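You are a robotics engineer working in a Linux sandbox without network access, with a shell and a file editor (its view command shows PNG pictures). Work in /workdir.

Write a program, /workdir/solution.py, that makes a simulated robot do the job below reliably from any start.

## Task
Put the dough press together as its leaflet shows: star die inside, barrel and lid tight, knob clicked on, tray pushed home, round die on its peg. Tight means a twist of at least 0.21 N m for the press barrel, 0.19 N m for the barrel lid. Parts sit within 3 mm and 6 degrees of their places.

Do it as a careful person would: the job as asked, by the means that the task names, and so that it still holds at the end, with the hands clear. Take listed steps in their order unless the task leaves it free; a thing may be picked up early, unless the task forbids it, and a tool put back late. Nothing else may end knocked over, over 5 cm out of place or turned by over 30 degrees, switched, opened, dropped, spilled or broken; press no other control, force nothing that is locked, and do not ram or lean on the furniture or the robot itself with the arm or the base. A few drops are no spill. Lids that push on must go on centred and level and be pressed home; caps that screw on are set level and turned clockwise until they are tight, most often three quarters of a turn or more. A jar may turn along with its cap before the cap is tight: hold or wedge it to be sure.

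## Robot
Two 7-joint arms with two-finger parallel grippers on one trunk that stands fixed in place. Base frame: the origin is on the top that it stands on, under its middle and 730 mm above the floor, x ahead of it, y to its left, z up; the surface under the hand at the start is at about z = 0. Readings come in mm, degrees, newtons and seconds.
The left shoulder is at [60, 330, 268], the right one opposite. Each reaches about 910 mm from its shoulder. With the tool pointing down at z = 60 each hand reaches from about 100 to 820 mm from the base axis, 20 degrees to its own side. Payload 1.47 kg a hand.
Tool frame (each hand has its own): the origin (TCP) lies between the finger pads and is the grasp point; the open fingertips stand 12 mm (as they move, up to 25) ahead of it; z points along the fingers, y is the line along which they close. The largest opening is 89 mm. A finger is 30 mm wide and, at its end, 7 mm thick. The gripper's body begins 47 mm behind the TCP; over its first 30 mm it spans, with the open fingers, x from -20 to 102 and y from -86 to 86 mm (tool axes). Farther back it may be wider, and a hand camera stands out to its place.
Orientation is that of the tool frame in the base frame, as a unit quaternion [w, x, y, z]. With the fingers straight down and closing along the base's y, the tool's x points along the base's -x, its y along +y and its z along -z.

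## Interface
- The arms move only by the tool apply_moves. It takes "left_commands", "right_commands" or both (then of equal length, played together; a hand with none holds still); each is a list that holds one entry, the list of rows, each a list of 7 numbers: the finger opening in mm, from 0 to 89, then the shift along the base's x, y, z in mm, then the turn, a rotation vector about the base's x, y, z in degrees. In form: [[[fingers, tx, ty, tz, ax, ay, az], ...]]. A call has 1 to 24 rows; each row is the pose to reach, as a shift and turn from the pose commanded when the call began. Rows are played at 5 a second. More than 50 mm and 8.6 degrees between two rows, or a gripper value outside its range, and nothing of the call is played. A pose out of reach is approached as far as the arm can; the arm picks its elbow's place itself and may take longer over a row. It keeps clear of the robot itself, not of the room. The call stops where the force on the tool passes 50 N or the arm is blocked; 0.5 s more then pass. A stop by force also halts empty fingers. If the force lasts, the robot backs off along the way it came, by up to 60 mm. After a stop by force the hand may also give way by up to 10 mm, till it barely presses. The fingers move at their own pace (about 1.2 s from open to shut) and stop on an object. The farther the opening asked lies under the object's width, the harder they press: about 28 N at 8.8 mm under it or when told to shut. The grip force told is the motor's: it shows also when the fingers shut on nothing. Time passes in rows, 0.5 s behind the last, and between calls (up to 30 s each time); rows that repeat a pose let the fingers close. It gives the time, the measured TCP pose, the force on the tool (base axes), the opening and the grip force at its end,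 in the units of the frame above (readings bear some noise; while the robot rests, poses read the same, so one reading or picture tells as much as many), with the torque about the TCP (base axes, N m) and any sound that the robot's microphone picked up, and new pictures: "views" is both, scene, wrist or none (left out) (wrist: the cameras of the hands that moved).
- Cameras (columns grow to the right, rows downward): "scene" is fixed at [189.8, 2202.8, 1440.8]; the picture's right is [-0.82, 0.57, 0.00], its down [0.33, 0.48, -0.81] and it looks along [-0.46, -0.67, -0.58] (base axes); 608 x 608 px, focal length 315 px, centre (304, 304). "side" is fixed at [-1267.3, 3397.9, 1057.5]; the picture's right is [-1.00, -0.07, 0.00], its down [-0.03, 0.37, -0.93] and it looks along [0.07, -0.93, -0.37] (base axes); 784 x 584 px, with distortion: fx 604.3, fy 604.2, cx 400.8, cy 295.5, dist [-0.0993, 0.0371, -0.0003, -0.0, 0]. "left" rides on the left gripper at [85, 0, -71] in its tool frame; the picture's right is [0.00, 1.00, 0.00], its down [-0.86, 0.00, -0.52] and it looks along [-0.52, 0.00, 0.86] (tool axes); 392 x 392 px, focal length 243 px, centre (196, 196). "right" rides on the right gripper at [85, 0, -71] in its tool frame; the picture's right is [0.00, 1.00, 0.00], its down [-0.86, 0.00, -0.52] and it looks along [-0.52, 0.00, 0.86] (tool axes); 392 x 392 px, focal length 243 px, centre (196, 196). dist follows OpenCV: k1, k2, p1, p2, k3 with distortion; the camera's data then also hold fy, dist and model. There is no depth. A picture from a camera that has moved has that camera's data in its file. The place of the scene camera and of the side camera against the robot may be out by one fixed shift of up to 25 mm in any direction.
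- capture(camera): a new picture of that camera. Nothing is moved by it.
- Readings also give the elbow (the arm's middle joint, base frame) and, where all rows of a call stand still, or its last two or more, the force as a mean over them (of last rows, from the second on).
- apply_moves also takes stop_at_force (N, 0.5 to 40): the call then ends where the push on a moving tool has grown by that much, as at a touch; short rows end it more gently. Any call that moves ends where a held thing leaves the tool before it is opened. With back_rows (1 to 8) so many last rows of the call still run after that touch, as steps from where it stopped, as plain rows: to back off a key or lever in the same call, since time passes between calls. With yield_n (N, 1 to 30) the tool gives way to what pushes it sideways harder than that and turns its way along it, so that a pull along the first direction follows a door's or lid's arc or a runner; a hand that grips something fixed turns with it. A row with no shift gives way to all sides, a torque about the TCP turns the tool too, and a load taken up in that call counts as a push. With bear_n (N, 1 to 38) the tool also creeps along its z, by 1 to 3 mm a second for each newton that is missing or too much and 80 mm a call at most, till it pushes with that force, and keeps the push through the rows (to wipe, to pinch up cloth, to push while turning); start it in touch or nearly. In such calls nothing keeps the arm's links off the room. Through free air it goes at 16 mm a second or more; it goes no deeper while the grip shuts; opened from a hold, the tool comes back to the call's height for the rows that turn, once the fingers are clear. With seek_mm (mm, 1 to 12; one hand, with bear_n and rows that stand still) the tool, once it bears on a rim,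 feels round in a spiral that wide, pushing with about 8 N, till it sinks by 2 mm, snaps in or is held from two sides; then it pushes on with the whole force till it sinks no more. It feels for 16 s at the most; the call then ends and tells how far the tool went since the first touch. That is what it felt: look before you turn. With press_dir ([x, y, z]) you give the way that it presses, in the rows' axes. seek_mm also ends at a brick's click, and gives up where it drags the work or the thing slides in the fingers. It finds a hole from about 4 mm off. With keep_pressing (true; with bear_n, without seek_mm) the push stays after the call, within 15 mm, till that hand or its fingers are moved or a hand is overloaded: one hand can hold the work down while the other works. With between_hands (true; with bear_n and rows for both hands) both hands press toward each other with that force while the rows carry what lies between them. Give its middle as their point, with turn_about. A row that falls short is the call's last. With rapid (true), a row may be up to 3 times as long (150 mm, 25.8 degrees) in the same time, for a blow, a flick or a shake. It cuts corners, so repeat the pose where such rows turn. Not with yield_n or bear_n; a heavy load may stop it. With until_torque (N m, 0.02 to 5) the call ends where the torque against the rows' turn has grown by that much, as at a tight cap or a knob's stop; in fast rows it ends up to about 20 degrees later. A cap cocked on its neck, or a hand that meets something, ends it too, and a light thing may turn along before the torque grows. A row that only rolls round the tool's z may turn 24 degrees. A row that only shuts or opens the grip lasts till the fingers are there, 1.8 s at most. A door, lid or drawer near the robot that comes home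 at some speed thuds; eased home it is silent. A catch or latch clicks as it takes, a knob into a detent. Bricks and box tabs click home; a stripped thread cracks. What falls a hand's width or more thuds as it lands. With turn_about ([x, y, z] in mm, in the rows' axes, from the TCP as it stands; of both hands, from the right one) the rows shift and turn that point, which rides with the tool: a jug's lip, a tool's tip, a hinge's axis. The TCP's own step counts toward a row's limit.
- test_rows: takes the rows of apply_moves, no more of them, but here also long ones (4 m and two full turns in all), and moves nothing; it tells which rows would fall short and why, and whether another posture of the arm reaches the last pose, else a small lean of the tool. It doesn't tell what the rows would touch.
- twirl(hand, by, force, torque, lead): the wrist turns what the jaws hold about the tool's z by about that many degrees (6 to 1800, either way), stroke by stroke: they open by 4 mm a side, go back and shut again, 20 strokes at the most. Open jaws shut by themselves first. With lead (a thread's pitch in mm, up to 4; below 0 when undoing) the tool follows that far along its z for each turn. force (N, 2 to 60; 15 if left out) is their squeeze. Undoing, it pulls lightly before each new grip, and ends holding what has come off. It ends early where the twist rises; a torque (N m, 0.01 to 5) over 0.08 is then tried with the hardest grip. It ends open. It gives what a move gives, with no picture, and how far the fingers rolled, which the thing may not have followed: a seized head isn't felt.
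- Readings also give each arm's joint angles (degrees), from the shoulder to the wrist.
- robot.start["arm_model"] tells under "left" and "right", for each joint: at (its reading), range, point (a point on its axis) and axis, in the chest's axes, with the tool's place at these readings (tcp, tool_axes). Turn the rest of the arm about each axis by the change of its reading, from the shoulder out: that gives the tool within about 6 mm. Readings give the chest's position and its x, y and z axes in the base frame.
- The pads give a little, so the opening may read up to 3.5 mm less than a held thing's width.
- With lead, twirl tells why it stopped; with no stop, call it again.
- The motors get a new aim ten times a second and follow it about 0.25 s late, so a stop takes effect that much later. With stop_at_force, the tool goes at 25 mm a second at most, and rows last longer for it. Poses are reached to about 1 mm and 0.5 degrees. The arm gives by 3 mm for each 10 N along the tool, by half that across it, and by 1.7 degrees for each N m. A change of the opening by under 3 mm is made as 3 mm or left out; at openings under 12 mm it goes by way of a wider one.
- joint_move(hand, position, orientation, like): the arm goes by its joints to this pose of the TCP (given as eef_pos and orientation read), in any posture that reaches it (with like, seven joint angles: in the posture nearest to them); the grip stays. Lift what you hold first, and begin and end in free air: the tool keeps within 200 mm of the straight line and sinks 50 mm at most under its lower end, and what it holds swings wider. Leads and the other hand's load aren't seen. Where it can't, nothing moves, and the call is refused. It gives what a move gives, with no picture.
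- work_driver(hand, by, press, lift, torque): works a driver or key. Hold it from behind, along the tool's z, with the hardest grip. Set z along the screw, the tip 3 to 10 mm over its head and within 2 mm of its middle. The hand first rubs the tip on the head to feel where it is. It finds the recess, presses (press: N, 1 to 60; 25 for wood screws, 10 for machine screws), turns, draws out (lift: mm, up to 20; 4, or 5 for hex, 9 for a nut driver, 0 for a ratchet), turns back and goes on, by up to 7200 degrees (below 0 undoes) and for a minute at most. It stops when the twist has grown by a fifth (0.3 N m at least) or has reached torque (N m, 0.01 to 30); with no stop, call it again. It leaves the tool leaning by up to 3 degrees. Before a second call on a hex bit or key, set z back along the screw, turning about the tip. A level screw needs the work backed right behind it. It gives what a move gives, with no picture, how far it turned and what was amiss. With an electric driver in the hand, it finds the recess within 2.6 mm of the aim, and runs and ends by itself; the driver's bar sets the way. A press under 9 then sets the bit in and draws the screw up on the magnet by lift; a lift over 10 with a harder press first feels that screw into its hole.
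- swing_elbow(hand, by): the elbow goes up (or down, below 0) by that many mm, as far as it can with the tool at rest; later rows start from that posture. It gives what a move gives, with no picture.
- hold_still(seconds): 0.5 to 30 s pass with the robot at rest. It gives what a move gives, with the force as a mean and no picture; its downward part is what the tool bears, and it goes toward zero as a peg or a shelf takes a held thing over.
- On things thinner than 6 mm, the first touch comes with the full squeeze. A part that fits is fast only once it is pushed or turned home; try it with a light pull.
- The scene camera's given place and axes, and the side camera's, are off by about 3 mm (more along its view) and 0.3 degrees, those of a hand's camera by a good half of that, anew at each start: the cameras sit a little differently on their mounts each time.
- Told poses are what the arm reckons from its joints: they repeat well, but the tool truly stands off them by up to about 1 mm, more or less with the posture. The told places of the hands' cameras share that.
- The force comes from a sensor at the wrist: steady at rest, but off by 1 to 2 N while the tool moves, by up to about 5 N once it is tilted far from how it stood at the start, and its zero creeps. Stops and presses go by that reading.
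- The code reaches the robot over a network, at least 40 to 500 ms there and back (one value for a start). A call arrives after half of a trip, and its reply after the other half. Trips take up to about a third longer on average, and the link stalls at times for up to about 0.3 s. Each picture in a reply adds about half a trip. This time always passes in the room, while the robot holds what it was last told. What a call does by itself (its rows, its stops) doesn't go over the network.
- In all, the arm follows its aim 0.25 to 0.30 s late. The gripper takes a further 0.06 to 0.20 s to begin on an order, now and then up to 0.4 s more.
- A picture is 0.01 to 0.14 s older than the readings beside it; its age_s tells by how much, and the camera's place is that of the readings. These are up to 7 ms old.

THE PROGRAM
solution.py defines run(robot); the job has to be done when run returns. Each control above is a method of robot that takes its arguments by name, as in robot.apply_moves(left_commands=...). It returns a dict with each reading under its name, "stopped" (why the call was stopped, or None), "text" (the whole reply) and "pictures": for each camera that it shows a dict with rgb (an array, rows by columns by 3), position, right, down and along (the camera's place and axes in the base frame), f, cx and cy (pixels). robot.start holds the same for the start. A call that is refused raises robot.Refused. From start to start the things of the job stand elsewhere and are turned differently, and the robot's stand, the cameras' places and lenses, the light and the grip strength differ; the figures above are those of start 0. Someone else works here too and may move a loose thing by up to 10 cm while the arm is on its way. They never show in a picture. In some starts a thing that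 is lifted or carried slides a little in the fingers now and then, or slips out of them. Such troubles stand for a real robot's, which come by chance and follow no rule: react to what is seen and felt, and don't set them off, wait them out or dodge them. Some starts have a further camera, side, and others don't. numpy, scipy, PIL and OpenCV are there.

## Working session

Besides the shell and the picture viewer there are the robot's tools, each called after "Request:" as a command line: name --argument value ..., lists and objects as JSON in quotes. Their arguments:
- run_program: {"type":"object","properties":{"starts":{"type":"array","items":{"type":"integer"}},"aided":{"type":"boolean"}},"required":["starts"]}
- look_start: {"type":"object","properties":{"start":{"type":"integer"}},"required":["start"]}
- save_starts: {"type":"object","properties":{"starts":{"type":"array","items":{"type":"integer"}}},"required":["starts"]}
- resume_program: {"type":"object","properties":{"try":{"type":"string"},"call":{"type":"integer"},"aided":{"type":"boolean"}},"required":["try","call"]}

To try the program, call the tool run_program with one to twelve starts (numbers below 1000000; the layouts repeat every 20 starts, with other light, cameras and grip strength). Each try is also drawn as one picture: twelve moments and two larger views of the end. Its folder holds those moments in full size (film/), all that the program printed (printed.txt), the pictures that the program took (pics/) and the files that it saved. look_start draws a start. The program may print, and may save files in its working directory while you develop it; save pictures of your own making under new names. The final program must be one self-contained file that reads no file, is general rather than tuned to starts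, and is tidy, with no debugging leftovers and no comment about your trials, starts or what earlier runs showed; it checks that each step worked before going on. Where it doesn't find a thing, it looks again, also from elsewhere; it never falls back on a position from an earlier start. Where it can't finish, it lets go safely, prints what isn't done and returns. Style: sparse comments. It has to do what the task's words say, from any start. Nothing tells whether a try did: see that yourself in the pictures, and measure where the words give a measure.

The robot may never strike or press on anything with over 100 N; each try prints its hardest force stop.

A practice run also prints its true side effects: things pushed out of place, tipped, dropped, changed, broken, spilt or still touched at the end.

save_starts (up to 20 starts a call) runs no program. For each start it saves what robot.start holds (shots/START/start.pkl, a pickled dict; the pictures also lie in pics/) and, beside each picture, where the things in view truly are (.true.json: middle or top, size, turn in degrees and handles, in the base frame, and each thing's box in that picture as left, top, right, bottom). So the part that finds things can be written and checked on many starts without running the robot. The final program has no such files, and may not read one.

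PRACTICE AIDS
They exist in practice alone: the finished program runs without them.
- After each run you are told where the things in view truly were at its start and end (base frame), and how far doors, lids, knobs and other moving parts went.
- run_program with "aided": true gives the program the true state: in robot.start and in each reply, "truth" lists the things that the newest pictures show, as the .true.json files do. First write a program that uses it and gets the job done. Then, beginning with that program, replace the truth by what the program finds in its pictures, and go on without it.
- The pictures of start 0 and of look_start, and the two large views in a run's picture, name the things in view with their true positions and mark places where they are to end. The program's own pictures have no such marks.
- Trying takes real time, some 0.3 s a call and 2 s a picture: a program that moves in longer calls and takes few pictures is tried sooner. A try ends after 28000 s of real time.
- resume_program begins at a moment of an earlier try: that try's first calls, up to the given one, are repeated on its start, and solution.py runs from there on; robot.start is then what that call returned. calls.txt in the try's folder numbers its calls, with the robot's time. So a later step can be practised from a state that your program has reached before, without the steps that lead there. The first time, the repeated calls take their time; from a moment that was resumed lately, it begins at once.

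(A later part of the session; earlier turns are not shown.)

```bash
cd /workdir; mkdir -p v; python3 -c "
from PIL import Image
import pickle
for g in range(2):
    im=Image.new('RGB',(392*5,392*4))
    for k in range(10):
        i=g*10+k
        s=pickle.load(open(f'shots/{i}/start.pkl','rb'))
        for j,c in enumerate(('right','left')):
            idx=k*2+j
            im.paste(Image.fromarray(s['pictures'][c]['rgb']),((idx%4)*392,(idx//4)*392)) if False else None
    im=Image.new('RGB',(392*4,392*5))
    for k in range(10):
        i=g*10+k
        s=pickle.load(open(f'shots/{i}/start.pkl','rb'))
        for j,c in enumerate(('right','left')):
            idx=k*2+j
            im.paste(Image.fromarray(s['pictures'][c]['rgb']),((idx%4)*392,(idx//4)*392))
    im.save(f'v/m{g}.png')
"
```

```text
(no output)
```

View /workdir/v/m0.png

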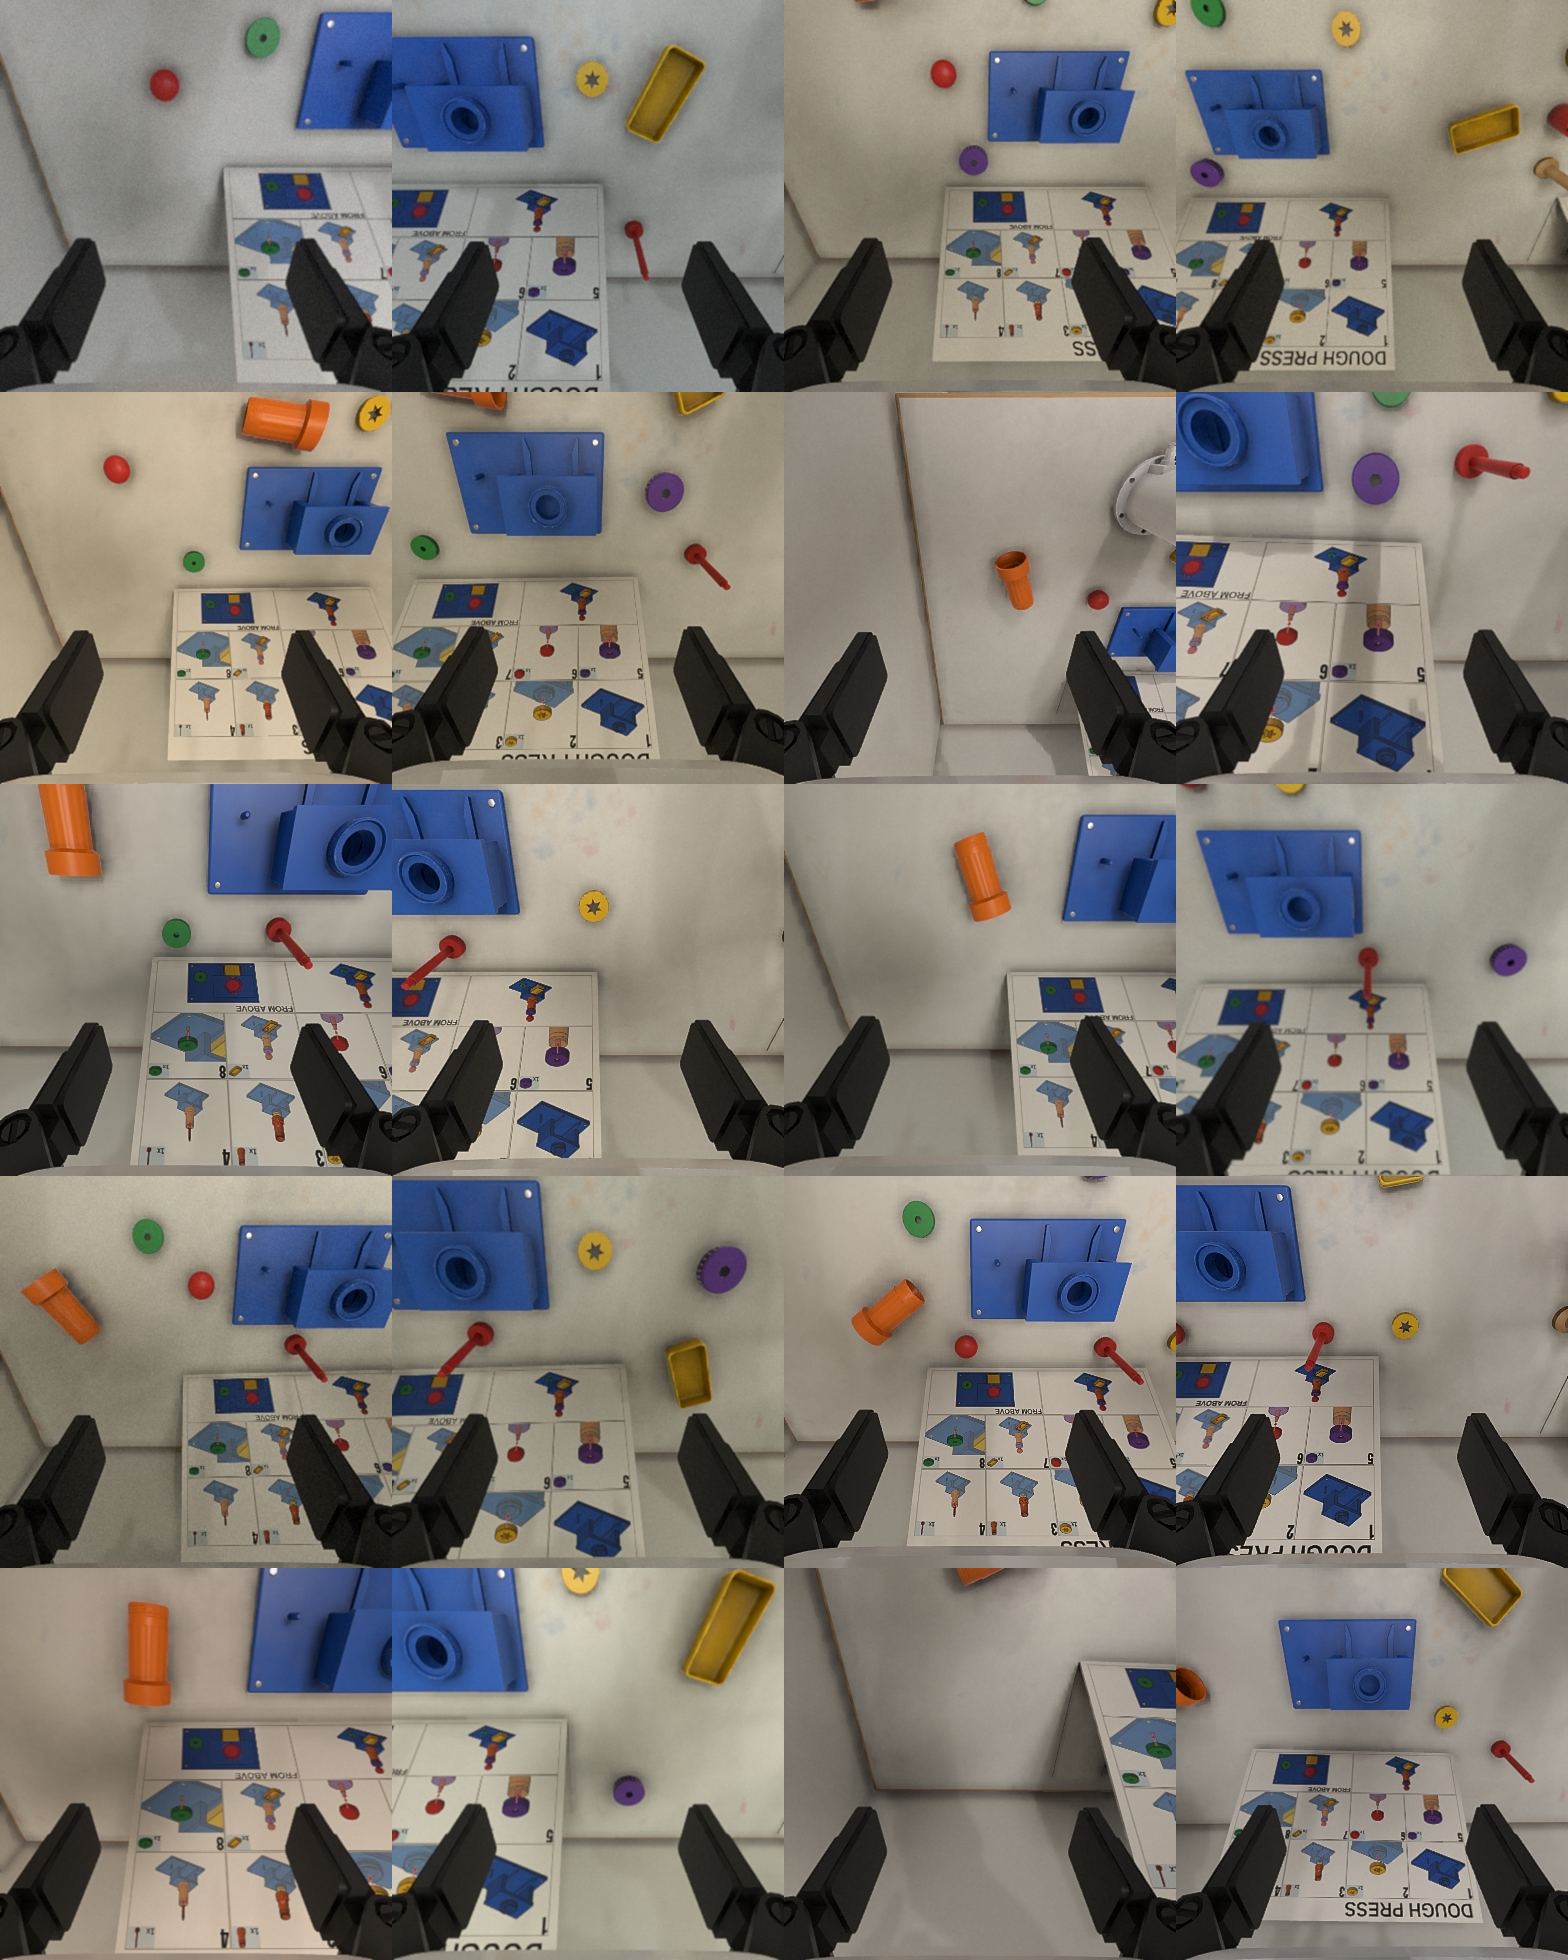

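View /workdir/v/m1.png

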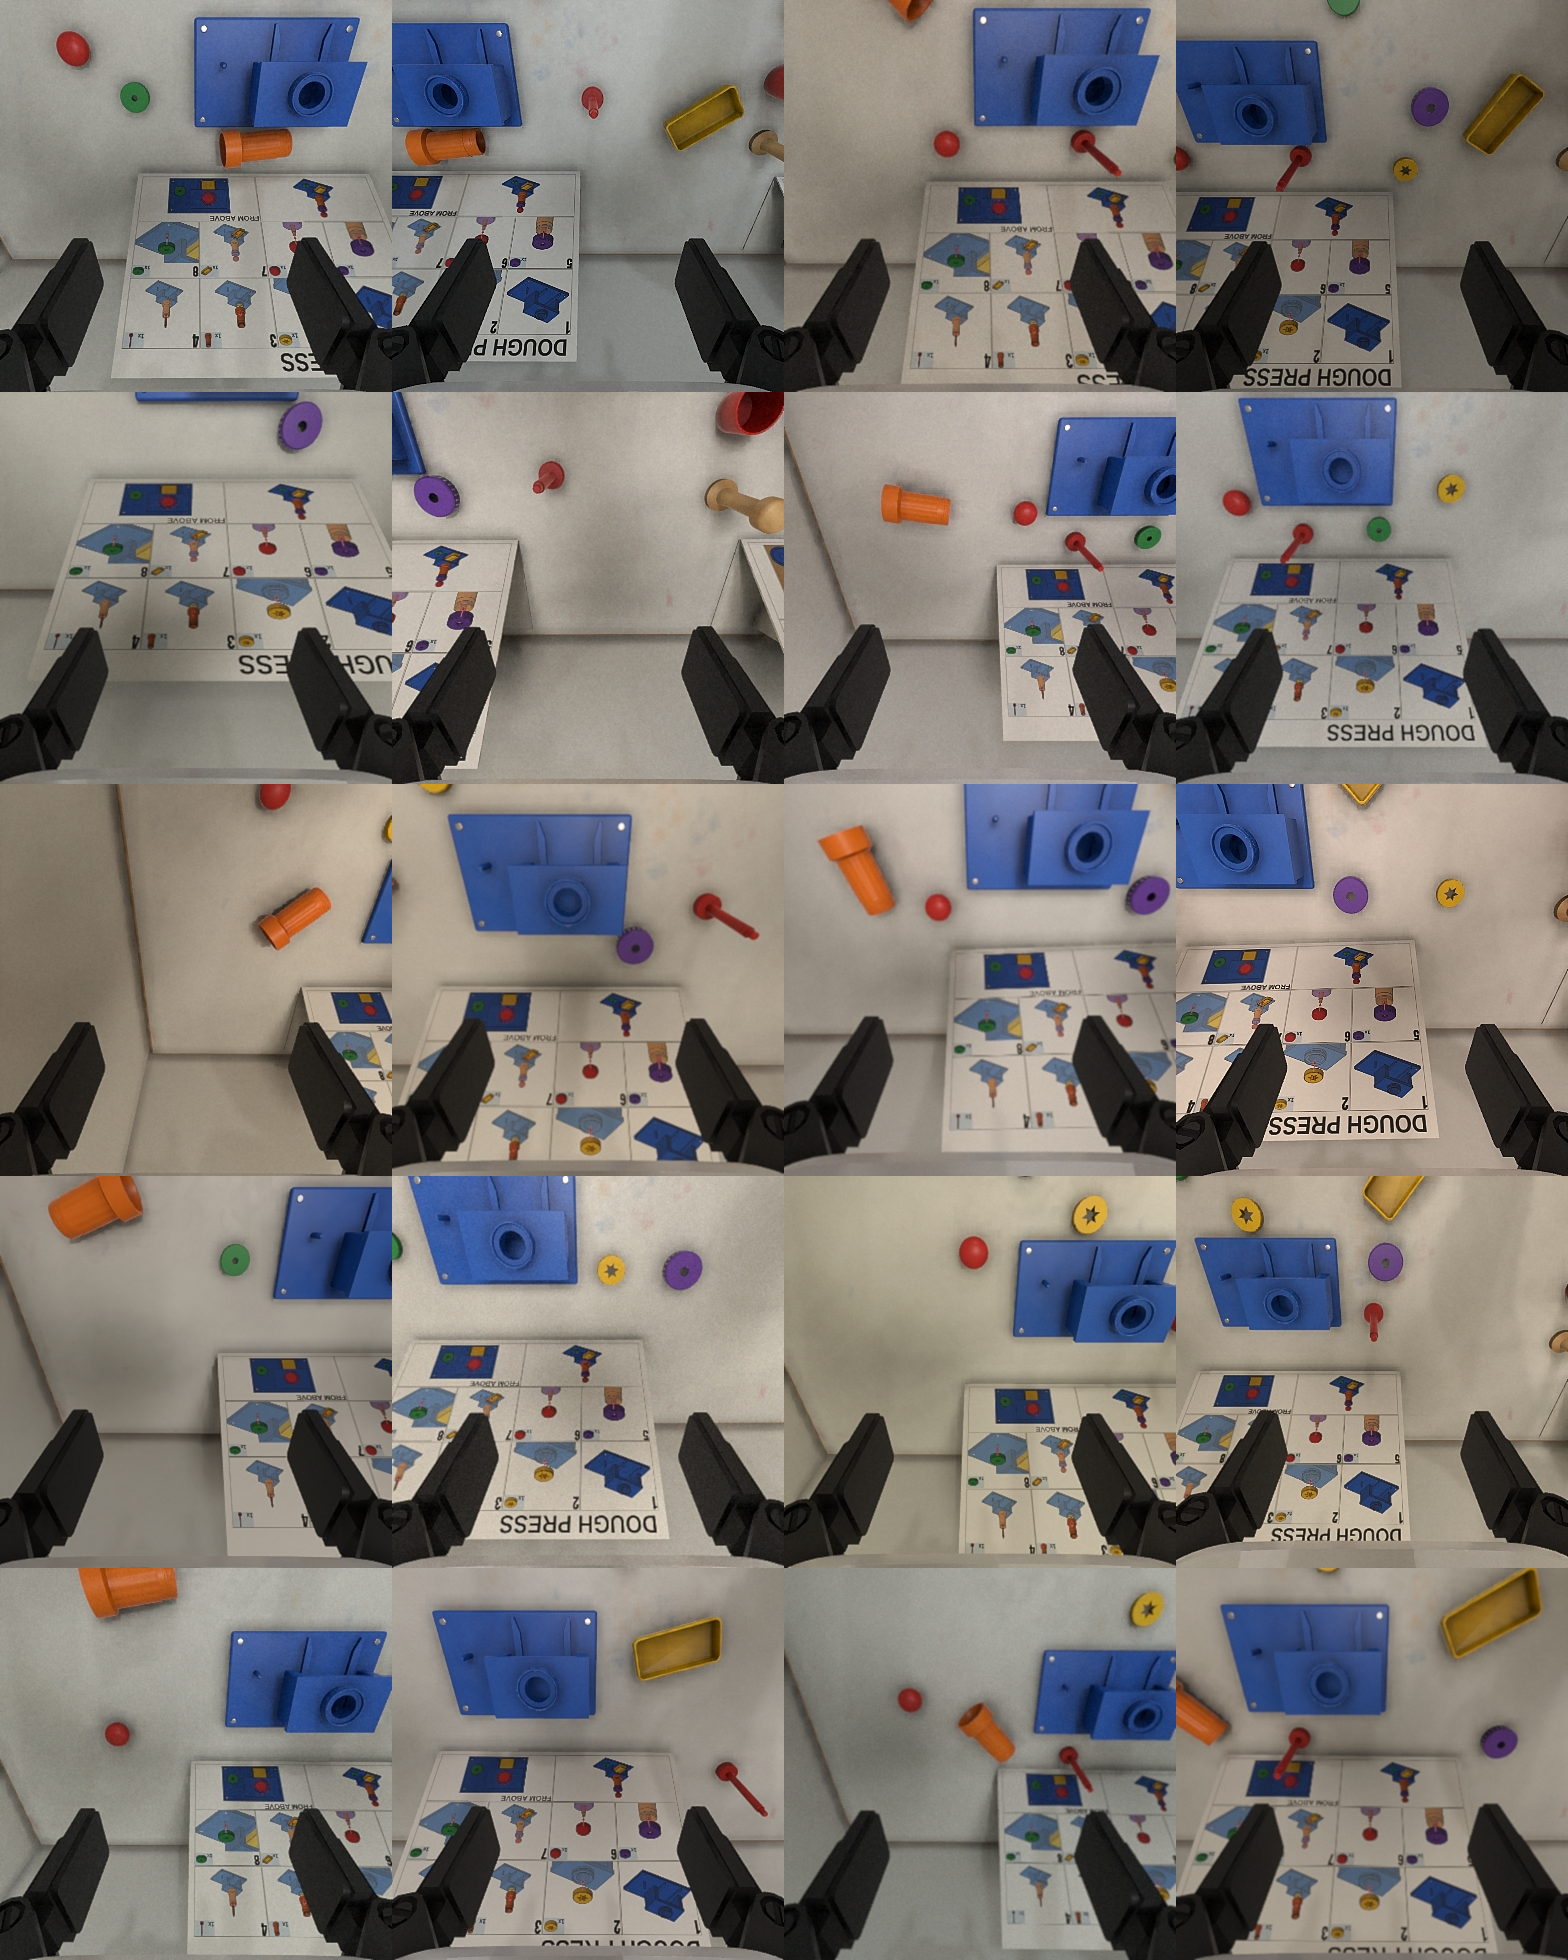

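Request:
look_start --start 1

```text
clock: 0.0
left_eef_pos: [344.2, 186.3, 373.1]
left_orientation: [0.002, 0.0, 1.0, 0.002]
left_force: [0.0, 0.0, 0.0]
left_moment: [0.0, 0.0, 0.0]
left_grip_width: 88.7
left_finger_force: 0.2
left_joint angles: [52.0, -32.0, -17.3, 120.8, -9.3, 90.0, -142.9]
left_elbow: [3.1, 428.9, 543.0]
right_eef_pos: [370.0, -128.4, 375.5]
right_orientation: [0.0, 0.0, 1.0, 0.0]
right_force: [0.0, 0.0, 0.0]
right_moment: [0.0, 0.0, 0.0]
right_grip_width: 88.7
right_finger_force: 0.1
right_joint angles: [57.8, -21.8, -19.3, 112.9, -7.0, 87.8, -140.0]
right_elbow: [40.9, -392.1, 558.0]
chest position: [-0.1, 0.1, 267.9]
chest axes: [[1.0, 0.0004, 0.0], [-0.0004, 1.0, 0.0], [0.0, 0.0, 1.0]]
head pan, tilt: [4.6, 63.8]
pictures: runs/002_start1/pics/000_scene.png, runs/002_start1/pics/000_right.png, runs/002_start1/pics/000_left.png, runs/002_start1/pics/000_side.png
```

View /workdir/runs/002_start1/pics/000_scene.png

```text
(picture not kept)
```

```bash
cd /workdir; python3 -c "
import pickle
for i in range(20):
    s=pickle.load(open(f'shots/{i}/start.pkl','rb'))
    print(i,[k for k in s if k not in pickle.load(open('shots/0/start.pkl','rb'))], s['left_joint angles'], s['right_joint angles'],[ (c,p['rgb'].shape,p['position'].round().tolist(),p['f']) for c,p in s['pictures'].items() if c in('scene','side')])
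"; ls runs runs/*
```

```text
0 [] [39.8, -12.7, -1.3, 118.3, -0.3, 74.3, -141.5] [-57.3, -33.9, 38.9, 126.4, 20.7, 81.8, 153.4] [('scene', (608, 608, 3), [190.0, 2203.0, 1441.0], 315.3), ('side', (584, 784, 3), [-1267.0, 3398.0, 1058.0], 604.3)]
1 ['head pan, tilt'] [52.0, -32.0, -17.3, 120.8, -9.3, 90.0, -142.9] [57.8, -21.8, -19.3, 112.9, -7.0, 87.8, -140.0] [('scene', (608, 608, 3), [-87.0, 6.0, 765.0], 255.9), ('side', (584, 784, 3), [194.0, 2627.0, 677.0], 350.4)]
2 ['head pan, tilt'] [36.9, -13.7, 0.6, 114.1, 0.1, 79.6, -142.4] [44.6, -33.9, -13.1, 122.3, -7.3, 91.0, -146.6] [('scene', (608, 608, 3), [-81.0, -0.0, 769.0], 266.6), ('side', (584, 784, 3), [416.0, 2513.0, 530.0], 356.1)]
3 ['head pan, tilt'] [33.9, 13.2, 9.4, 96.4, -2.3, 70.6, -136.2] [-86.8, -35.4, -1.4, 127.0, -0.8, 88.3, 92.1] [('scene', (608, 608, 3), [-91.0, -31.0, 766.0], 309.4), ('side', (584, 784, 3), [350.0, 2271.0, 750.0], 354.8)]
4 [] [83.5, -35.4, -50.3, 125.4, -27.0, 80.1, -136.1] [46.4, -8.8, -17.4, 116.4, -2.8, 72.0, -149.9] [('scene', (608, 608, 3), [352.0, 2172.0, 1367.0], 314.5), ('side', (584, 784, 3), [-776.0, 2801.0, 862.0], 349.1)]
5 ['head pan, tilt'] [61.0, -21.8, -22.4, 121.9, -8.3, 78.5, -138.3] [43.2, -30.1, -22.5, 126.4, -11.2, 81.9, -154.9] [('scene', (608, 608, 3), [-88.0, 9.0, 764.0], 283.8), ('side', (584, 784, 3), [154.0, 3292.0, 1277.0], 508.9)]
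6 [] [82.5, -35.5, -50.6, 127.5, -27.2, 78.2, -136.2] [44.5, -21.2, -9.2, 120.6, -3.4, 80.3, -143.5] [('scene', (608, 608, 3), [-1568.0, 2472.0, 1274.0], 417.9), ('side', (584, 784, 3), [96.0, 2690.0, 876.0], 344.7)]
7 [] [84.3, -35.3, -48.9, 121.0, -26.0, 84.5, -136.1] [47.5, -17.3, -10.0, 116.6, -3.0, 80.5, -141.6] [('scene', (608, 608, 3), [-34.0, 2637.0, 953.0], 296.9), ('side', (584, 784, 3), [-792.0, 2735.0, 1036.0], 352.1)]
8 [] [38.7, -17.9, -15.3, 125.2, -4.9, 72.2, -154.3] [64.2, -21.5, -37.0, 125.9, -13.4, 71.9, -146.6] [('scene', (608, 608, 3), [108.0, 2338.0, 1475.0], 318.8), ('side', (584, 784, 3), [-1032.0, 3076.0, 1172.0], 483.5)]
9 [] [37.5, -16.0, 9.3, 107.6, 2.5, 88.2, -133.7] [-83.2, -24.7, 69.2, 114.2, 23.7, 76.3, 158.1] [('scene', (608, 608, 3), [289.0, 1997.0, 1581.0], 318.8), ('side', (584, 784, 3), [-1055.0, 2783.0, 843.0], 355.7)]
10 ['head pan, tilt'] [61.4, -30.6, -23.6, 121.8, -11.8, 86.6, -138.6] [62.6, -30.7, -25.0, 124.8, -12.7, 83.7, -137.7] [('scene', (608, 608, 3), [-87.0, -0.0, 765.0], 259.9), ('side', (584, 784, 3), [395.0, 2831.0, 711.0], 424.9)]
11 [] [37.0, -13.8, 0.6, 114.0, 0.2, 79.7, -142.5] [80.0, -32.9, -46.8, 122.0, -23.6, 82.4, -138.5] [('scene', (608, 608, 3), [536.0, 1822.0, 1440.0], 308.6), ('side', (584, 784, 3), [-1032.0, 2752.0, 620.0], 356.1)]
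12 [] [-41.5, -38.9, 29.4, 131.7, 18.1, 83.7, 160.0] [26.0, 4.6, 11.2, 91.5, -0.9, 84.0, -142.7] [('scene', (608, 608, 3), [217.0, 3372.0, 902.0], 428.8), ('side', (584, 784, 3), [-858.0, 2844.0, 718.0], 336.3)]
13 [] [60.6, -21.3, -21.3, 115.0, -7.8, 84.9, -138.6] [25.5, -29.0, 1.3, 119.6, 0.7, 89.4, -153.4] [('scene', (608, 608, 3), [463.0, -320.0, 1517.0], 372.9), ('side', (584, 784, 3), [-886.0, 2484.0, 1520.0], 379.0)]
14 [] [45.0, 4.5, 4.3, 102.3, -0.3, 73.2, -130.6] [-55.7, -27.3, 15.5, 119.4, 7.0, 87.3, 137.5] [('scene', (608, 608, 3), [468.0, 2606.0, 1156.0], 361.5), ('side', (584, 784, 3), [-1316.0, 3035.0, 623.0], 505.2)]
15 [] [74.0, -40.3, -41.0, 121.5, -25.0, 91.0, -139.9] [36.6, -8.4, 4.0, 110.2, 0.6, 78.3, -139.6] [('scene', (608, 608, 3), [416.0, 2158.0, 1315.0], 313.2), ('side', (584, 784, 3), [-1399.0, 3403.0, 1325.0], 642.6)]
16 ['head pan, tilt'] [46.6, -12.4, -7.1, 111.0, -1.6, 81.2, -140.1] [51.2, -41.3, -29.5, 129.4, -19.0, 88.1, -151.2] [('scene', (608, 608, 3), [-96.0, -13.0, 759.0], 308.0), ('side', (584, 784, 3), [434.0, 2750.0, 901.0], 423.0)]
17 ['head pan, tilt'] [61.2, -29.4, -23.2, 119.7, -11.1, 87.7, -138.8] [46.2, -29.2, -13.3, 128.1, -6.6, 80.5, -144.6] [('scene', (608, 608, 3), [-87.0, 6.0, 765.0], 311.0), ('side', (584, 784, 3), [126.0, 2705.0, 540.0], 349.5)]
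18 [] [48.5, -15.9, -10.3, 118.5, -2.9, 77.1, -140.8] [60.0, -30.0, -23.3, 126.1, -11.5, 82.0, -138.8] [('scene', (608, 608, 3), [422.0, 2491.0, 764.0], 306.9), ('side', (584, 784, 3), [-1123.0, 2804.0, 762.0], 360.3)]
19 [] [47.6, -14.5, -9.1, 117.7, -2.4, 76.6, -140.5] [36.6, -36.2, -8.8, 126.1, -5.2, 89.8, -150.5] [('scene', (608, 608, 3), [465.0, 2089.0, 1339.0], 317.1), ('side', (584, 784, 3), [-799.0, 2803.0, 812.0], 347.5)]
runs:
002_start1

runs/002_start1:
pics
```

```bash
mkdir -p /workdir/dev; cd /workdir; cat > dev/lib0.py <<'EOF'
import numpy as np, pickle
from scipy.spatial.transform import Rotation as Rot
DOWN=np.array([[-1.,0,0],[0,1,0],[0,0,-1]])
def rv(v): return Rot.from_rotvec(np.radians(v)).as_matrix()
def rz(a): return rv([0,0,a])
def ry(a): return rv([0,a,0])
def rx(a): return rv([a,0,0])
def q2R(q): return Rot.from_quat([q[1],q[2],q[3],q[0]]).as_matrix()
def R2q(R):
    q=Rot.from_matrix(R).as_quat(); return [float(q[3]),float(q[0]),float(q[1]),float(q[2])]
CAMP=np.array([85.,0,-71]); 
class B:
    def __init__(s,robot):
        s.r=robot; s.st=dict(robot.start); s.g={'left':89,'right':89}; s.shots=[]
    def upd(s,r):
        s.st.update(r); return r
    def pose(s,h): return np.array(s.st[h+'_eef_pos'],float), q2R(s.st[h+'_orientation'])
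    def go(s,h,p,R=None,g=None,step=45,ang=8,hold=0,**kw):
        p=np.array(p,float)
        if g is not None: s.g[h]=g
        while True:
            p0,R0=s.pose(h)
            if R is None: R=R0
            d=p-p0; w=np.degrees(Rot.from_matrix(R@R0.T).as_rotvec())
            n=max(1,int(np.ceil(max(np.linalg.norm(d)/step,np.linalg.norm(w)/ang))))
            m=min(n,24-hold)
            rows=[[s.g[h],*(d*(i+1)/n),*(w*(i+1)/n)] for i in range(m)]
            rows+= [rows[-1]]*hold
            rows=[[float(x) for x in r] for r in rows]
            r=s.upd(s.r.apply_moves(**{h+'_commands':[rows]},**kw))
            if r['stopped'] or m==n: break
        p1,R1=s.pose(h)
        print('go',h,p.round(1),'err',(p1-p).round(1),np.degrees(Rot.from_matrix(R1@R.T).as_rotvec()).round(1),r['stopped'],'F',r[h+'_force'],'M',r[h+'_moment'],'w',r[h+'_grip_width'],r[h+'_finger_force'],'q',r[h+'_joint angles'],'t',r['clock'])
        return r
    def cap(s,h,tag=''):
        r=s.r.capture(camera=h); pic=r['pictures'][h]
        s.shots.append(dict(pic,tag=tag,hand=h,pose=s.pose(h) if h in('left','right') else None,truth=r.get('truth')))
        return r
    def look(s,h,target,dist,R,tag=''):
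        a=R@np.array([-0.515,0,0.857])
        p=np.array(target)-a*dist-R@CAMP
        s.go(h,p,R); return s.cap(h,tag)
    def save(s): pickle.dump(s.shots,open('shots.pkl','wb'))
EOF
cat > dev/e1.py <<'EOF'
def run(robot):
    b=B(robot)
    print(robot.start.get('truth'))
    r=b.cap('left'); print(r['text'], list(r))
    b.go('right',[300,-380,350],DOWN)
    R=ry(-39)@DOWN
    for y in (130,10,-110):
        for z in (190,90):
            b.look('left',[528+z*0.364,y,z],190,R,'leaf')
    r=b.go('left',[350,30,300],DOWN); print(r['text'])
    c=[385,30,60]
    b.look('left',c,220,DOWN,'stand')
    b.look('left',c,200,ry(31)@DOWN,'stand')
    b.look('left',[350,30,30],200,ry(-30)@DOWN,'stand')
    b.go('left',[350,30,250],DOWN)
    b.look('left',c,200,rz(-90)@ry(-20)@DOWN,'stand')
    b.go('left',[350,330,300],DOWN)
    b.look('right',[360,0,40],220,rz(60)@ry(-20)@DOWN,'stand')
    b.save()
EOF
cat dev/lib0.py dev/e1.py > solution.py
```

```text
(no output)
```

Request:
run_program --starts '[1]' --aided true

```text
start 1: the program ran to its end; ended at 34 s after 27 calls; force stops 0; side effects: none; picture: runs/003_start1/film.png
truly, at the start (base frame, mm): star die middle [232.0, 148.0, 6.0], turned 115.0 degrees; plunger middle [121.0, 136.0, 63.0], turned -120.0 degrees; catch tray middle [380.0, 383.0, 13.0], turned -161.0 degrees; round die middle [207.0, -49.0, 6.0], turned -65.0 degrees; press barrel middle [194.0, -246.0, 27.0], turned 96.0 degrees; barrel lid middle [467.0, -141.0, 10.0], turned 87.0 degrees; palm knob middle [317.0, -187.0, 15.0], turned 164.0 degrees; dough press leaflet middle [624.0, 10.0, 133.0], turned -90.0 degrees
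truly, at the end (base frame, mm): star die middle [232.0, 148.0, 6.0], turned 115.0 degrees; plunger middle [121.0, 136.0, 63.0], turned -120.0 degrees; catch tray middle [380.0, 383.0, 13.0], turned -161.0 degrees; round die middle [207.0, -49.0, 6.0], turned -65.0 degrees; press barrel middle [194.0, -246.0, 27.0], turned 96.0 degrees; barrel lid middle [467.0, -141.0, 10.0], turned 87.0 degrees; palm knob middle [317.0, -187.0, 15.0], turned 164.0 degrees; caddy handle middle [460.0, 530.0, 67.0], turned -90.0 degrees; dye pot middle [360.0, 520.0, 29.0], turned -90.0 degrees; pot lid middle [260.0, 520.0, 11.0], turned -90.0 degrees; dye pot middle [360.0, 620.0, 29.0], turned -90.0 degrees; pot lid middle [260.0, 620.0, 11.0], turned -90.0 degrees; dough press leaflet middle [624.0, 10.0, 133.0], turned -90.0 degrees
ne F [0.6, 1.1, -0.2] M [-0.13, 0.04, -0.1] w 88.7 0.1 q [44.4, 13.4, 4.1, 110.8, -50.2, 38.9, -96.3] t 13.7
go left [350.  30. 300.] err [-0.5  0.1 -0.1] [-0.5  0.1  0. ] None F [-0.2, 0.4, 0.1] M [-0.05, -0.02, 0.0] w 88.7 0.0 q [44.6, -12.2, 1.1, 118.1, 0.6, 73.9, -134.5] t 16.0
clock: 16.0
left_eef_pos: [349.5, 30.1, 299.9]
left_orientation: [-0.001, 0.0, 1.0, -0.004]
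left_force: [-0.2, 0.4, 0.1]
left_moment: [-0.05, -0.02, 0.0]
left_grip_width: 88.7
left_finger_force: 0.0
left_joint angles: [44.6, -12.2, 1.1, 118.1, 0.6, 73.9, -134.5]
left_elbow: [52.1, 337.0, 565.9]
right_eef_pos: [350.2, -202.3, 367.2]
right_orientation: [0.0, 0.0, 1.0, 0.001]
right_force: [0.3, 0.0, -0.3]
right_moment: [-0.01, 0.05, 0.0]
right_grip_width: 88.7
right_finger_force: 0.0
right_joint angles: [50.1, -32.9, -18.3, 122.2, -9.8, 89.3, -145.3]
right_elbow: [-1.9, -429.9, 541.0]
left joints allow a turn about the tool's z of: [40.0, -350.0]
chest position: [-0.1, 0.1, 267.9]
chest axes: [[1.0, 0.0001, 0.0], [-0.0001, 1.0, 0.0], [0.0, 0.0, 1.0]]
head pan, tilt: [4.6, 63.8]
hardest press of base, trunk or arm so far: 51 N
stops so far: 1
go left [356.7  30.  177.5] err [ 0.5 -0.2  0.7] [0.1 0.3 0. ] None F [0.2, -0.1, 0.3] M [0.0, 0.0, 0.0] w 88.7 0.1 q [43.9, -5.3, 1.3, 131.4, 0.3, 54.2, -135.0] t 17.4
go left [421.3  30.  155.3] err [-0.3  0.3 -0.4] [ 0.  -0.4  0. ] None F [0.0, 0.1, -0.3] M [-0.01, 0.04, 0.01] w 88.7 0.0 q [34.3, 24.8, -2.9, 96.2, 16.6, 86.1, -153.8] t 19.4
go left [284.2  30.  107.9] err [-0.3  0.  -0.2] [0.2 0.2 0.2] None F [0.6, 0.4, 0.6] M [-0.07, 0.13, -0.05] w 88.7 0.1 q [42.3, -12.0, 19.9, 155.9, -48.6, 30.1, -76.0] t 22.2
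go left [350.  30. 250.] err [-0.1 -0.7 -0.8] [-0.2 -0.1  0.1] None F [0.2, 0.0, 0.3] M [-0.01, 0.03, -0.01] w 88.7 0.0 q [49.6, -10.9, -3.4, 125.1, -0.6, 65.5, -133.4] t 24.2
go left [385.   81.3 148.2] err [-3.  -4.2  9. ] [1.5 1.1 7.6] None F [-0.1, 0.1, 0.3] M [0.0, -0.02, 0.01] w 88.7 0.0 q [133.1, -115.7, -63.4, 139.7, -88.7, 107.7, -175.2] t 27.9
go left [350. 330. 300.] err [-0.6  0.1  0.1] [-0.1 -0.1 -0.2] None F [0.0, -0.2, 0.1] M [0.02, 0.01, 0.0] w 88.7 0.2 q [95.7, -83.0, -42.6, 131.4, -49.5, 117.8, -119.6] t 31.2
go right [326.6 -57.8 140.8] err [  22.  -128.   200.2] [ -9.4  16.  -52.5] stopped in row 3 (right hand): the arm was blocked (forearm on something outside); the commanded pose is now the measured one F [0.5, -3.2, 0.7] M [0.3, 0.09, -0.01] w 88.7 0.0 q [51.8, -34.5, -18.2, 128.1, -10.5, 82.9, -149.3] t 33.4
```

```bash
cd /workdir; cat runs/003_start1/printed.txt | cut -c1-420 | head -70; ls runs/003_start1 runs/003_start1/pics; cat runs/003_start1/calls.txt
```

```text
[{'name': 'star die', 'centre': [232.0, 148.0, 6.0], 'size': [43.0, 43.0, 12.0], 'yaw': 115.0, 'tilt': 0, 'foot_top_z': [0.0, 12.0]}, {'name': 'plunger', 'centre': [121.0, 136.0, 63.0], 'size': [35.0, 35.0, 125.0], 'yaw': -120.0, 'tilt': 0, 'foot_top_z': [0.0, 125.0]}, {'name': 'catch tray', 'centre': [380.0, 383.0, 13.0], 'size': [56.0, 115.0, 26.0], 'yaw': -161.0, 'tilt': 0, 'foot_top_z': [0.0, 26.0]}, {'name': 'ro
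taken ['stopped', 'text', 'taken', 'truth', 'pictures']
go right [ 300. -380.  350.] err [ 50.3 177.7  17.2] [0. 0. 0.] stopped in row 4 (right hand): the arm was blocked (forearm on something outside); the commanded pose is now the measured one F [0.4, 0.0, -0.2] M [-0.01, 0.05, 0.0] w 88.7 0.0 q [50.1, -32.8, -18.3, 122.1, -9.8, 89.4, -145.4] t 2.6
go left [529.4 130.  253.3] err [0.2 0.3 1.4] [ 0.1 -0.   0. ] None F [0.1, 0.9, 0.2] M [-0.12, 0.01, -0.1] w 88.7 0.2 q [39.2, -11.4, -13.6, 137.3, -47.8, 24.9, -115.9] t 4.6
go left [493.  130.  153.3] err [-1.  -0.3 -1.7] [ 0.  -0.2 -0.1] None F [0.4, 0.8, -0.1] M [-0.1, 0.03, -0.07] w 88.7 0.1 q [33.1, -3.9, -9.3, 144.3, -79.4, 15.5, -82.5] t 6.5
go left [529.4  10.  253.3] err [ 1.  -0.4  0.6] [0.  0.1 0. ] None F [0.5, 0.8, 0.2] M [-0.1, 0.06, -0.08] w 88.7 0.1 q [41.1, 1.6, -1.5, 122.2, -46.7, 33.3, -105.7] t 8.7
go left [493.   10.  153.3] err [-0.5  0.5 -0.4] [ 0.  -0.2  0. ] None F [0.5, 0.7, 0.0] M [-0.09, 0.04, -0.07] w 88.7 0.1 q [42.1, 7.0, -1.6, 130.6, -67.2, 26.1, -81.5] t 10.5
go left [ 529.4 -110.   253.3] err [-10.2  32.8 -26.5] [-0.   0.2  0.1] None F [0.9, 0.8, -0.2] M [-0.1, 0.07, -0.07] w 88.7 0.0 q [44.4, 13.4, 4.2, 110.7, -49.9, 39.1, -96.5] t 12.3
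go left [ 493.  -110.   153.3] err [26.8 32.7 72.9] [ 0. -0.  0.] None F [0.6, 1.1, -0.2] M [-0.13, 0.04, -0.1] w 88.7 0.1 q [44.4, 13.4, 4.1, 110.8, -50.2, 38.9, -96.3] t 13.7
go left [350.  30. 300.] err [-0.5  0.1 -0.1] [-0.5  0.1  0. ] None F [-0.2, 0.4, 0.1] M [-0.05, -0.02, 0.0] w 88.7 0.0 q [44.6, -12.2, 1.1, 118.1, 0.6, 73.9, -134.5] t 16.0
clock: 16.0
left_eef_pos: [349.5, 30.1, 299.9]
left_orientation: [-0.001, 0.0, 1.0, -0.004]
left_force: [-0.2, 0.4, 0.1]
left_moment: [-0.05, -0.02, 0.0]
left_grip_width: 88.7
left_finger_force: 0.0
left_joint angles: [44.6, -12.2, 1.1, 118.1, 0.6, 73.9, -134.5]
left_elbow: [52.1, 337.0, 565.9]
right_eef_pos: [350.2, -202.3, 367.2]
right_orientation: [0.0, 0.0, 1.0, 0.001]
right_force: [0.3, 0.0, -0.3]
right_moment: [-0.01, 0.05, 0.0]
right_grip_width: 88.7
right_finger_force: 0.0
right_joint angles: [50.1, -32.9, -18.3, 122.2, -9.8, 89.3, -145.3]
right_elbow: [-1.9, -429.9, 541.0]
left joints allow a turn about the tool's z of: [40.0, -350.0]
chest position: [-0.1, 0.1, 267.9]
chest axes: [[1.0, 0.0001, 0.0], [-0.0001, 1.0, 0.0], [0.0, 0.0, 1.0]]
head pan, tilt: [4.6, 63.8]
hardest press of base, trunk or arm so far: 51 N
stops so far: 1
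go left [356.7  30.  177.5] err [ 0.5 -0.2  0.7] [0.1 0.3 0. ] None F [0.2, -0.1, 0.3] M [0.0, 0.0, 0.0] w 88.7 0.1 q [43.9, -5.3, 1.3, 131.4, 0.3, 54.2, -135.0] t 17.4
go left [421.3  30.  155.3] err [-0.3  0.3 -0.4] [ 0.  -0.4  0. ] None F [0.0, 0.1, -0.3] M [-0.01, 0.04, 0.01] w 88.7 0.0 q [34.3, 24.8, -2.9, 96.2, 16.6, 86.1, -153.8] t 19.4
go left [284.2  30.  107.9] err [-0.3  0.  -0.2] [0.2 0.2 0.2] None F [0.6, 0.4, 0.6] M [-0.07, 0.13, -0.05] w 88.7 0.1 q [42.3, -12.0, 19.9, 155.9, -48.6, 30.1, -76.0] t 22.2
go left [350.  30. 250.] err [-0.1 -0.7 -0.8] [-0.2 -0.1  0.1] None F [0.2, 0.0, 0.3] M [-0.01, 0.03, -0.01] w 88.7 0.0 q [49.6, -10.9, -3.4, 125.1, -0.6, 65.5, -133.4] t 24.2
go left [385.   81.3 148.2] err [-3.  -4.2  9. ] [1.5 1.1 7.6] None F [-0.1, 0.1, 0.3] M [0.0, -0.02, 0.01] w 88.7 0.0 q [133.1, -115.7, -63.4, 139.7, -88.7, 107.7, -175.2] t 27.9
go left [350. 330. 300.] err [-0.6  0.1  0.1] [-0.1 -0.1 -0.2] None F [0.0, -0.2, 0.1] M [0.02, 0.01, 0.0] w 88.7 0.2 q [95.7, -83.0, -42.6, 131.4, -49.5, 117.8, -119.6] t 31.2
go right [326.6 -57.8 140.8] err [  22.  -128.   200.2] [ -9.4  16.  -52.5] stopped in row 3 (right hand): the arm was blocked (forearm on something outside); the commanded pose is now the measured one F [0.5, -3.2, 0.7] M [0.3, 0.09, -0.01] w 88.7 0.0 q [51.8, -34.5, -18.2, 128.1, -10.5, 82.9, -149.3] t 33.4
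runs/003_start1:
calls.txt
film
film.png
pics
printed.txt
shots.pkl
solution.py

runs/003_start1/pics:
000_left.json
000_left.png
000_right.json
000_right.png
000_scene.json
000_scene.png
000_side.json
000_side.png
001_left.json
001_left.png
004_left.json
004_left.png
007_left.json
007_left.png
009_left.json
009_left.png
011_left.json
011_left.png
014_left.json
014_left.png
016_left.json
016_left.png
020_left.json
020_left.png
022_left.json
022_left.png
024_left.json
024_left.png
029_left.json
029_left.png
033_right.json
033_right.png
1 0.2 s capture
2 2.6 s apply_moves
3 4.6 s apply_moves
4 4.8 s capture
5 6.5 s apply_moves
6 6.8 s capture
7 8.7 s apply_moves
8 8.9 s capture
9 10.5 s apply_moves
10 10.7 s capture
11 12.3 s apply_moves
12 12.5 s capture
13 13.7 s apply_moves
14 13.9 s capture
15 16.0 s apply_moves
16 17.4 s apply_moves
17 17.7 s capture
18 19.4 s apply_moves
19 19.7 s capture
20 22.2 s apply_moves
21 22.5 s capture
22 24.2 s apply_moves
23 27.9 s apply_moves
24 28.1 s capture
25 31.2 s apply_moves
26 33.4 s apply_moves
27 33.7 s capture
```

View /workdir/runs/003_start1/film.png

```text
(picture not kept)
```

```bash
cd /workdir; cat > dev/mont.py <<'EOF'
import sys,glob
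from PIL import Image, ImageDraw
def mont(files,out,cols=3,scale=1.0,rot=0):
    ims=[Image.open(f).convert('RGB') for f in files]
    ims=[i.rotate(rot).resize((int(i.width*scale),int(i.height*scale)),Image.LANCZOS) for i in ims]
    w=max(i.width for i in ims);h=max(i.height for i in ims)
    rows=(len(ims)+cols-1)//cols
    m=Image.new('RGB',(w*cols,h*rows))
    for k,i in enumerate(ims):
        d=ImageDraw.Draw(i); d.text((3,3),files[k].split('/')[-1],fill=(255,0,0))
        m.paste(i,((k%cols)*w,(k//cols)*h))
    m.save(out)
if __name__=='__main__':
    mont(sys.argv[5:],sys.argv[1],int(sys.argv[2]),float(sys.argv[3]),int(sys.argv[4]))
EOF
P=runs/003_start1/pics; python3 dev/mont.py v/a.png 2 2 180 $P/004_left.png $P/009_left.png $P/007_left.png $P/011_left.png;  python3 dev/mont.py v/b.png 2 2 180 $P/020_left.png $P/022_left.png $P/024_left.png $P/029_left.png
```

```text
(no output)
```

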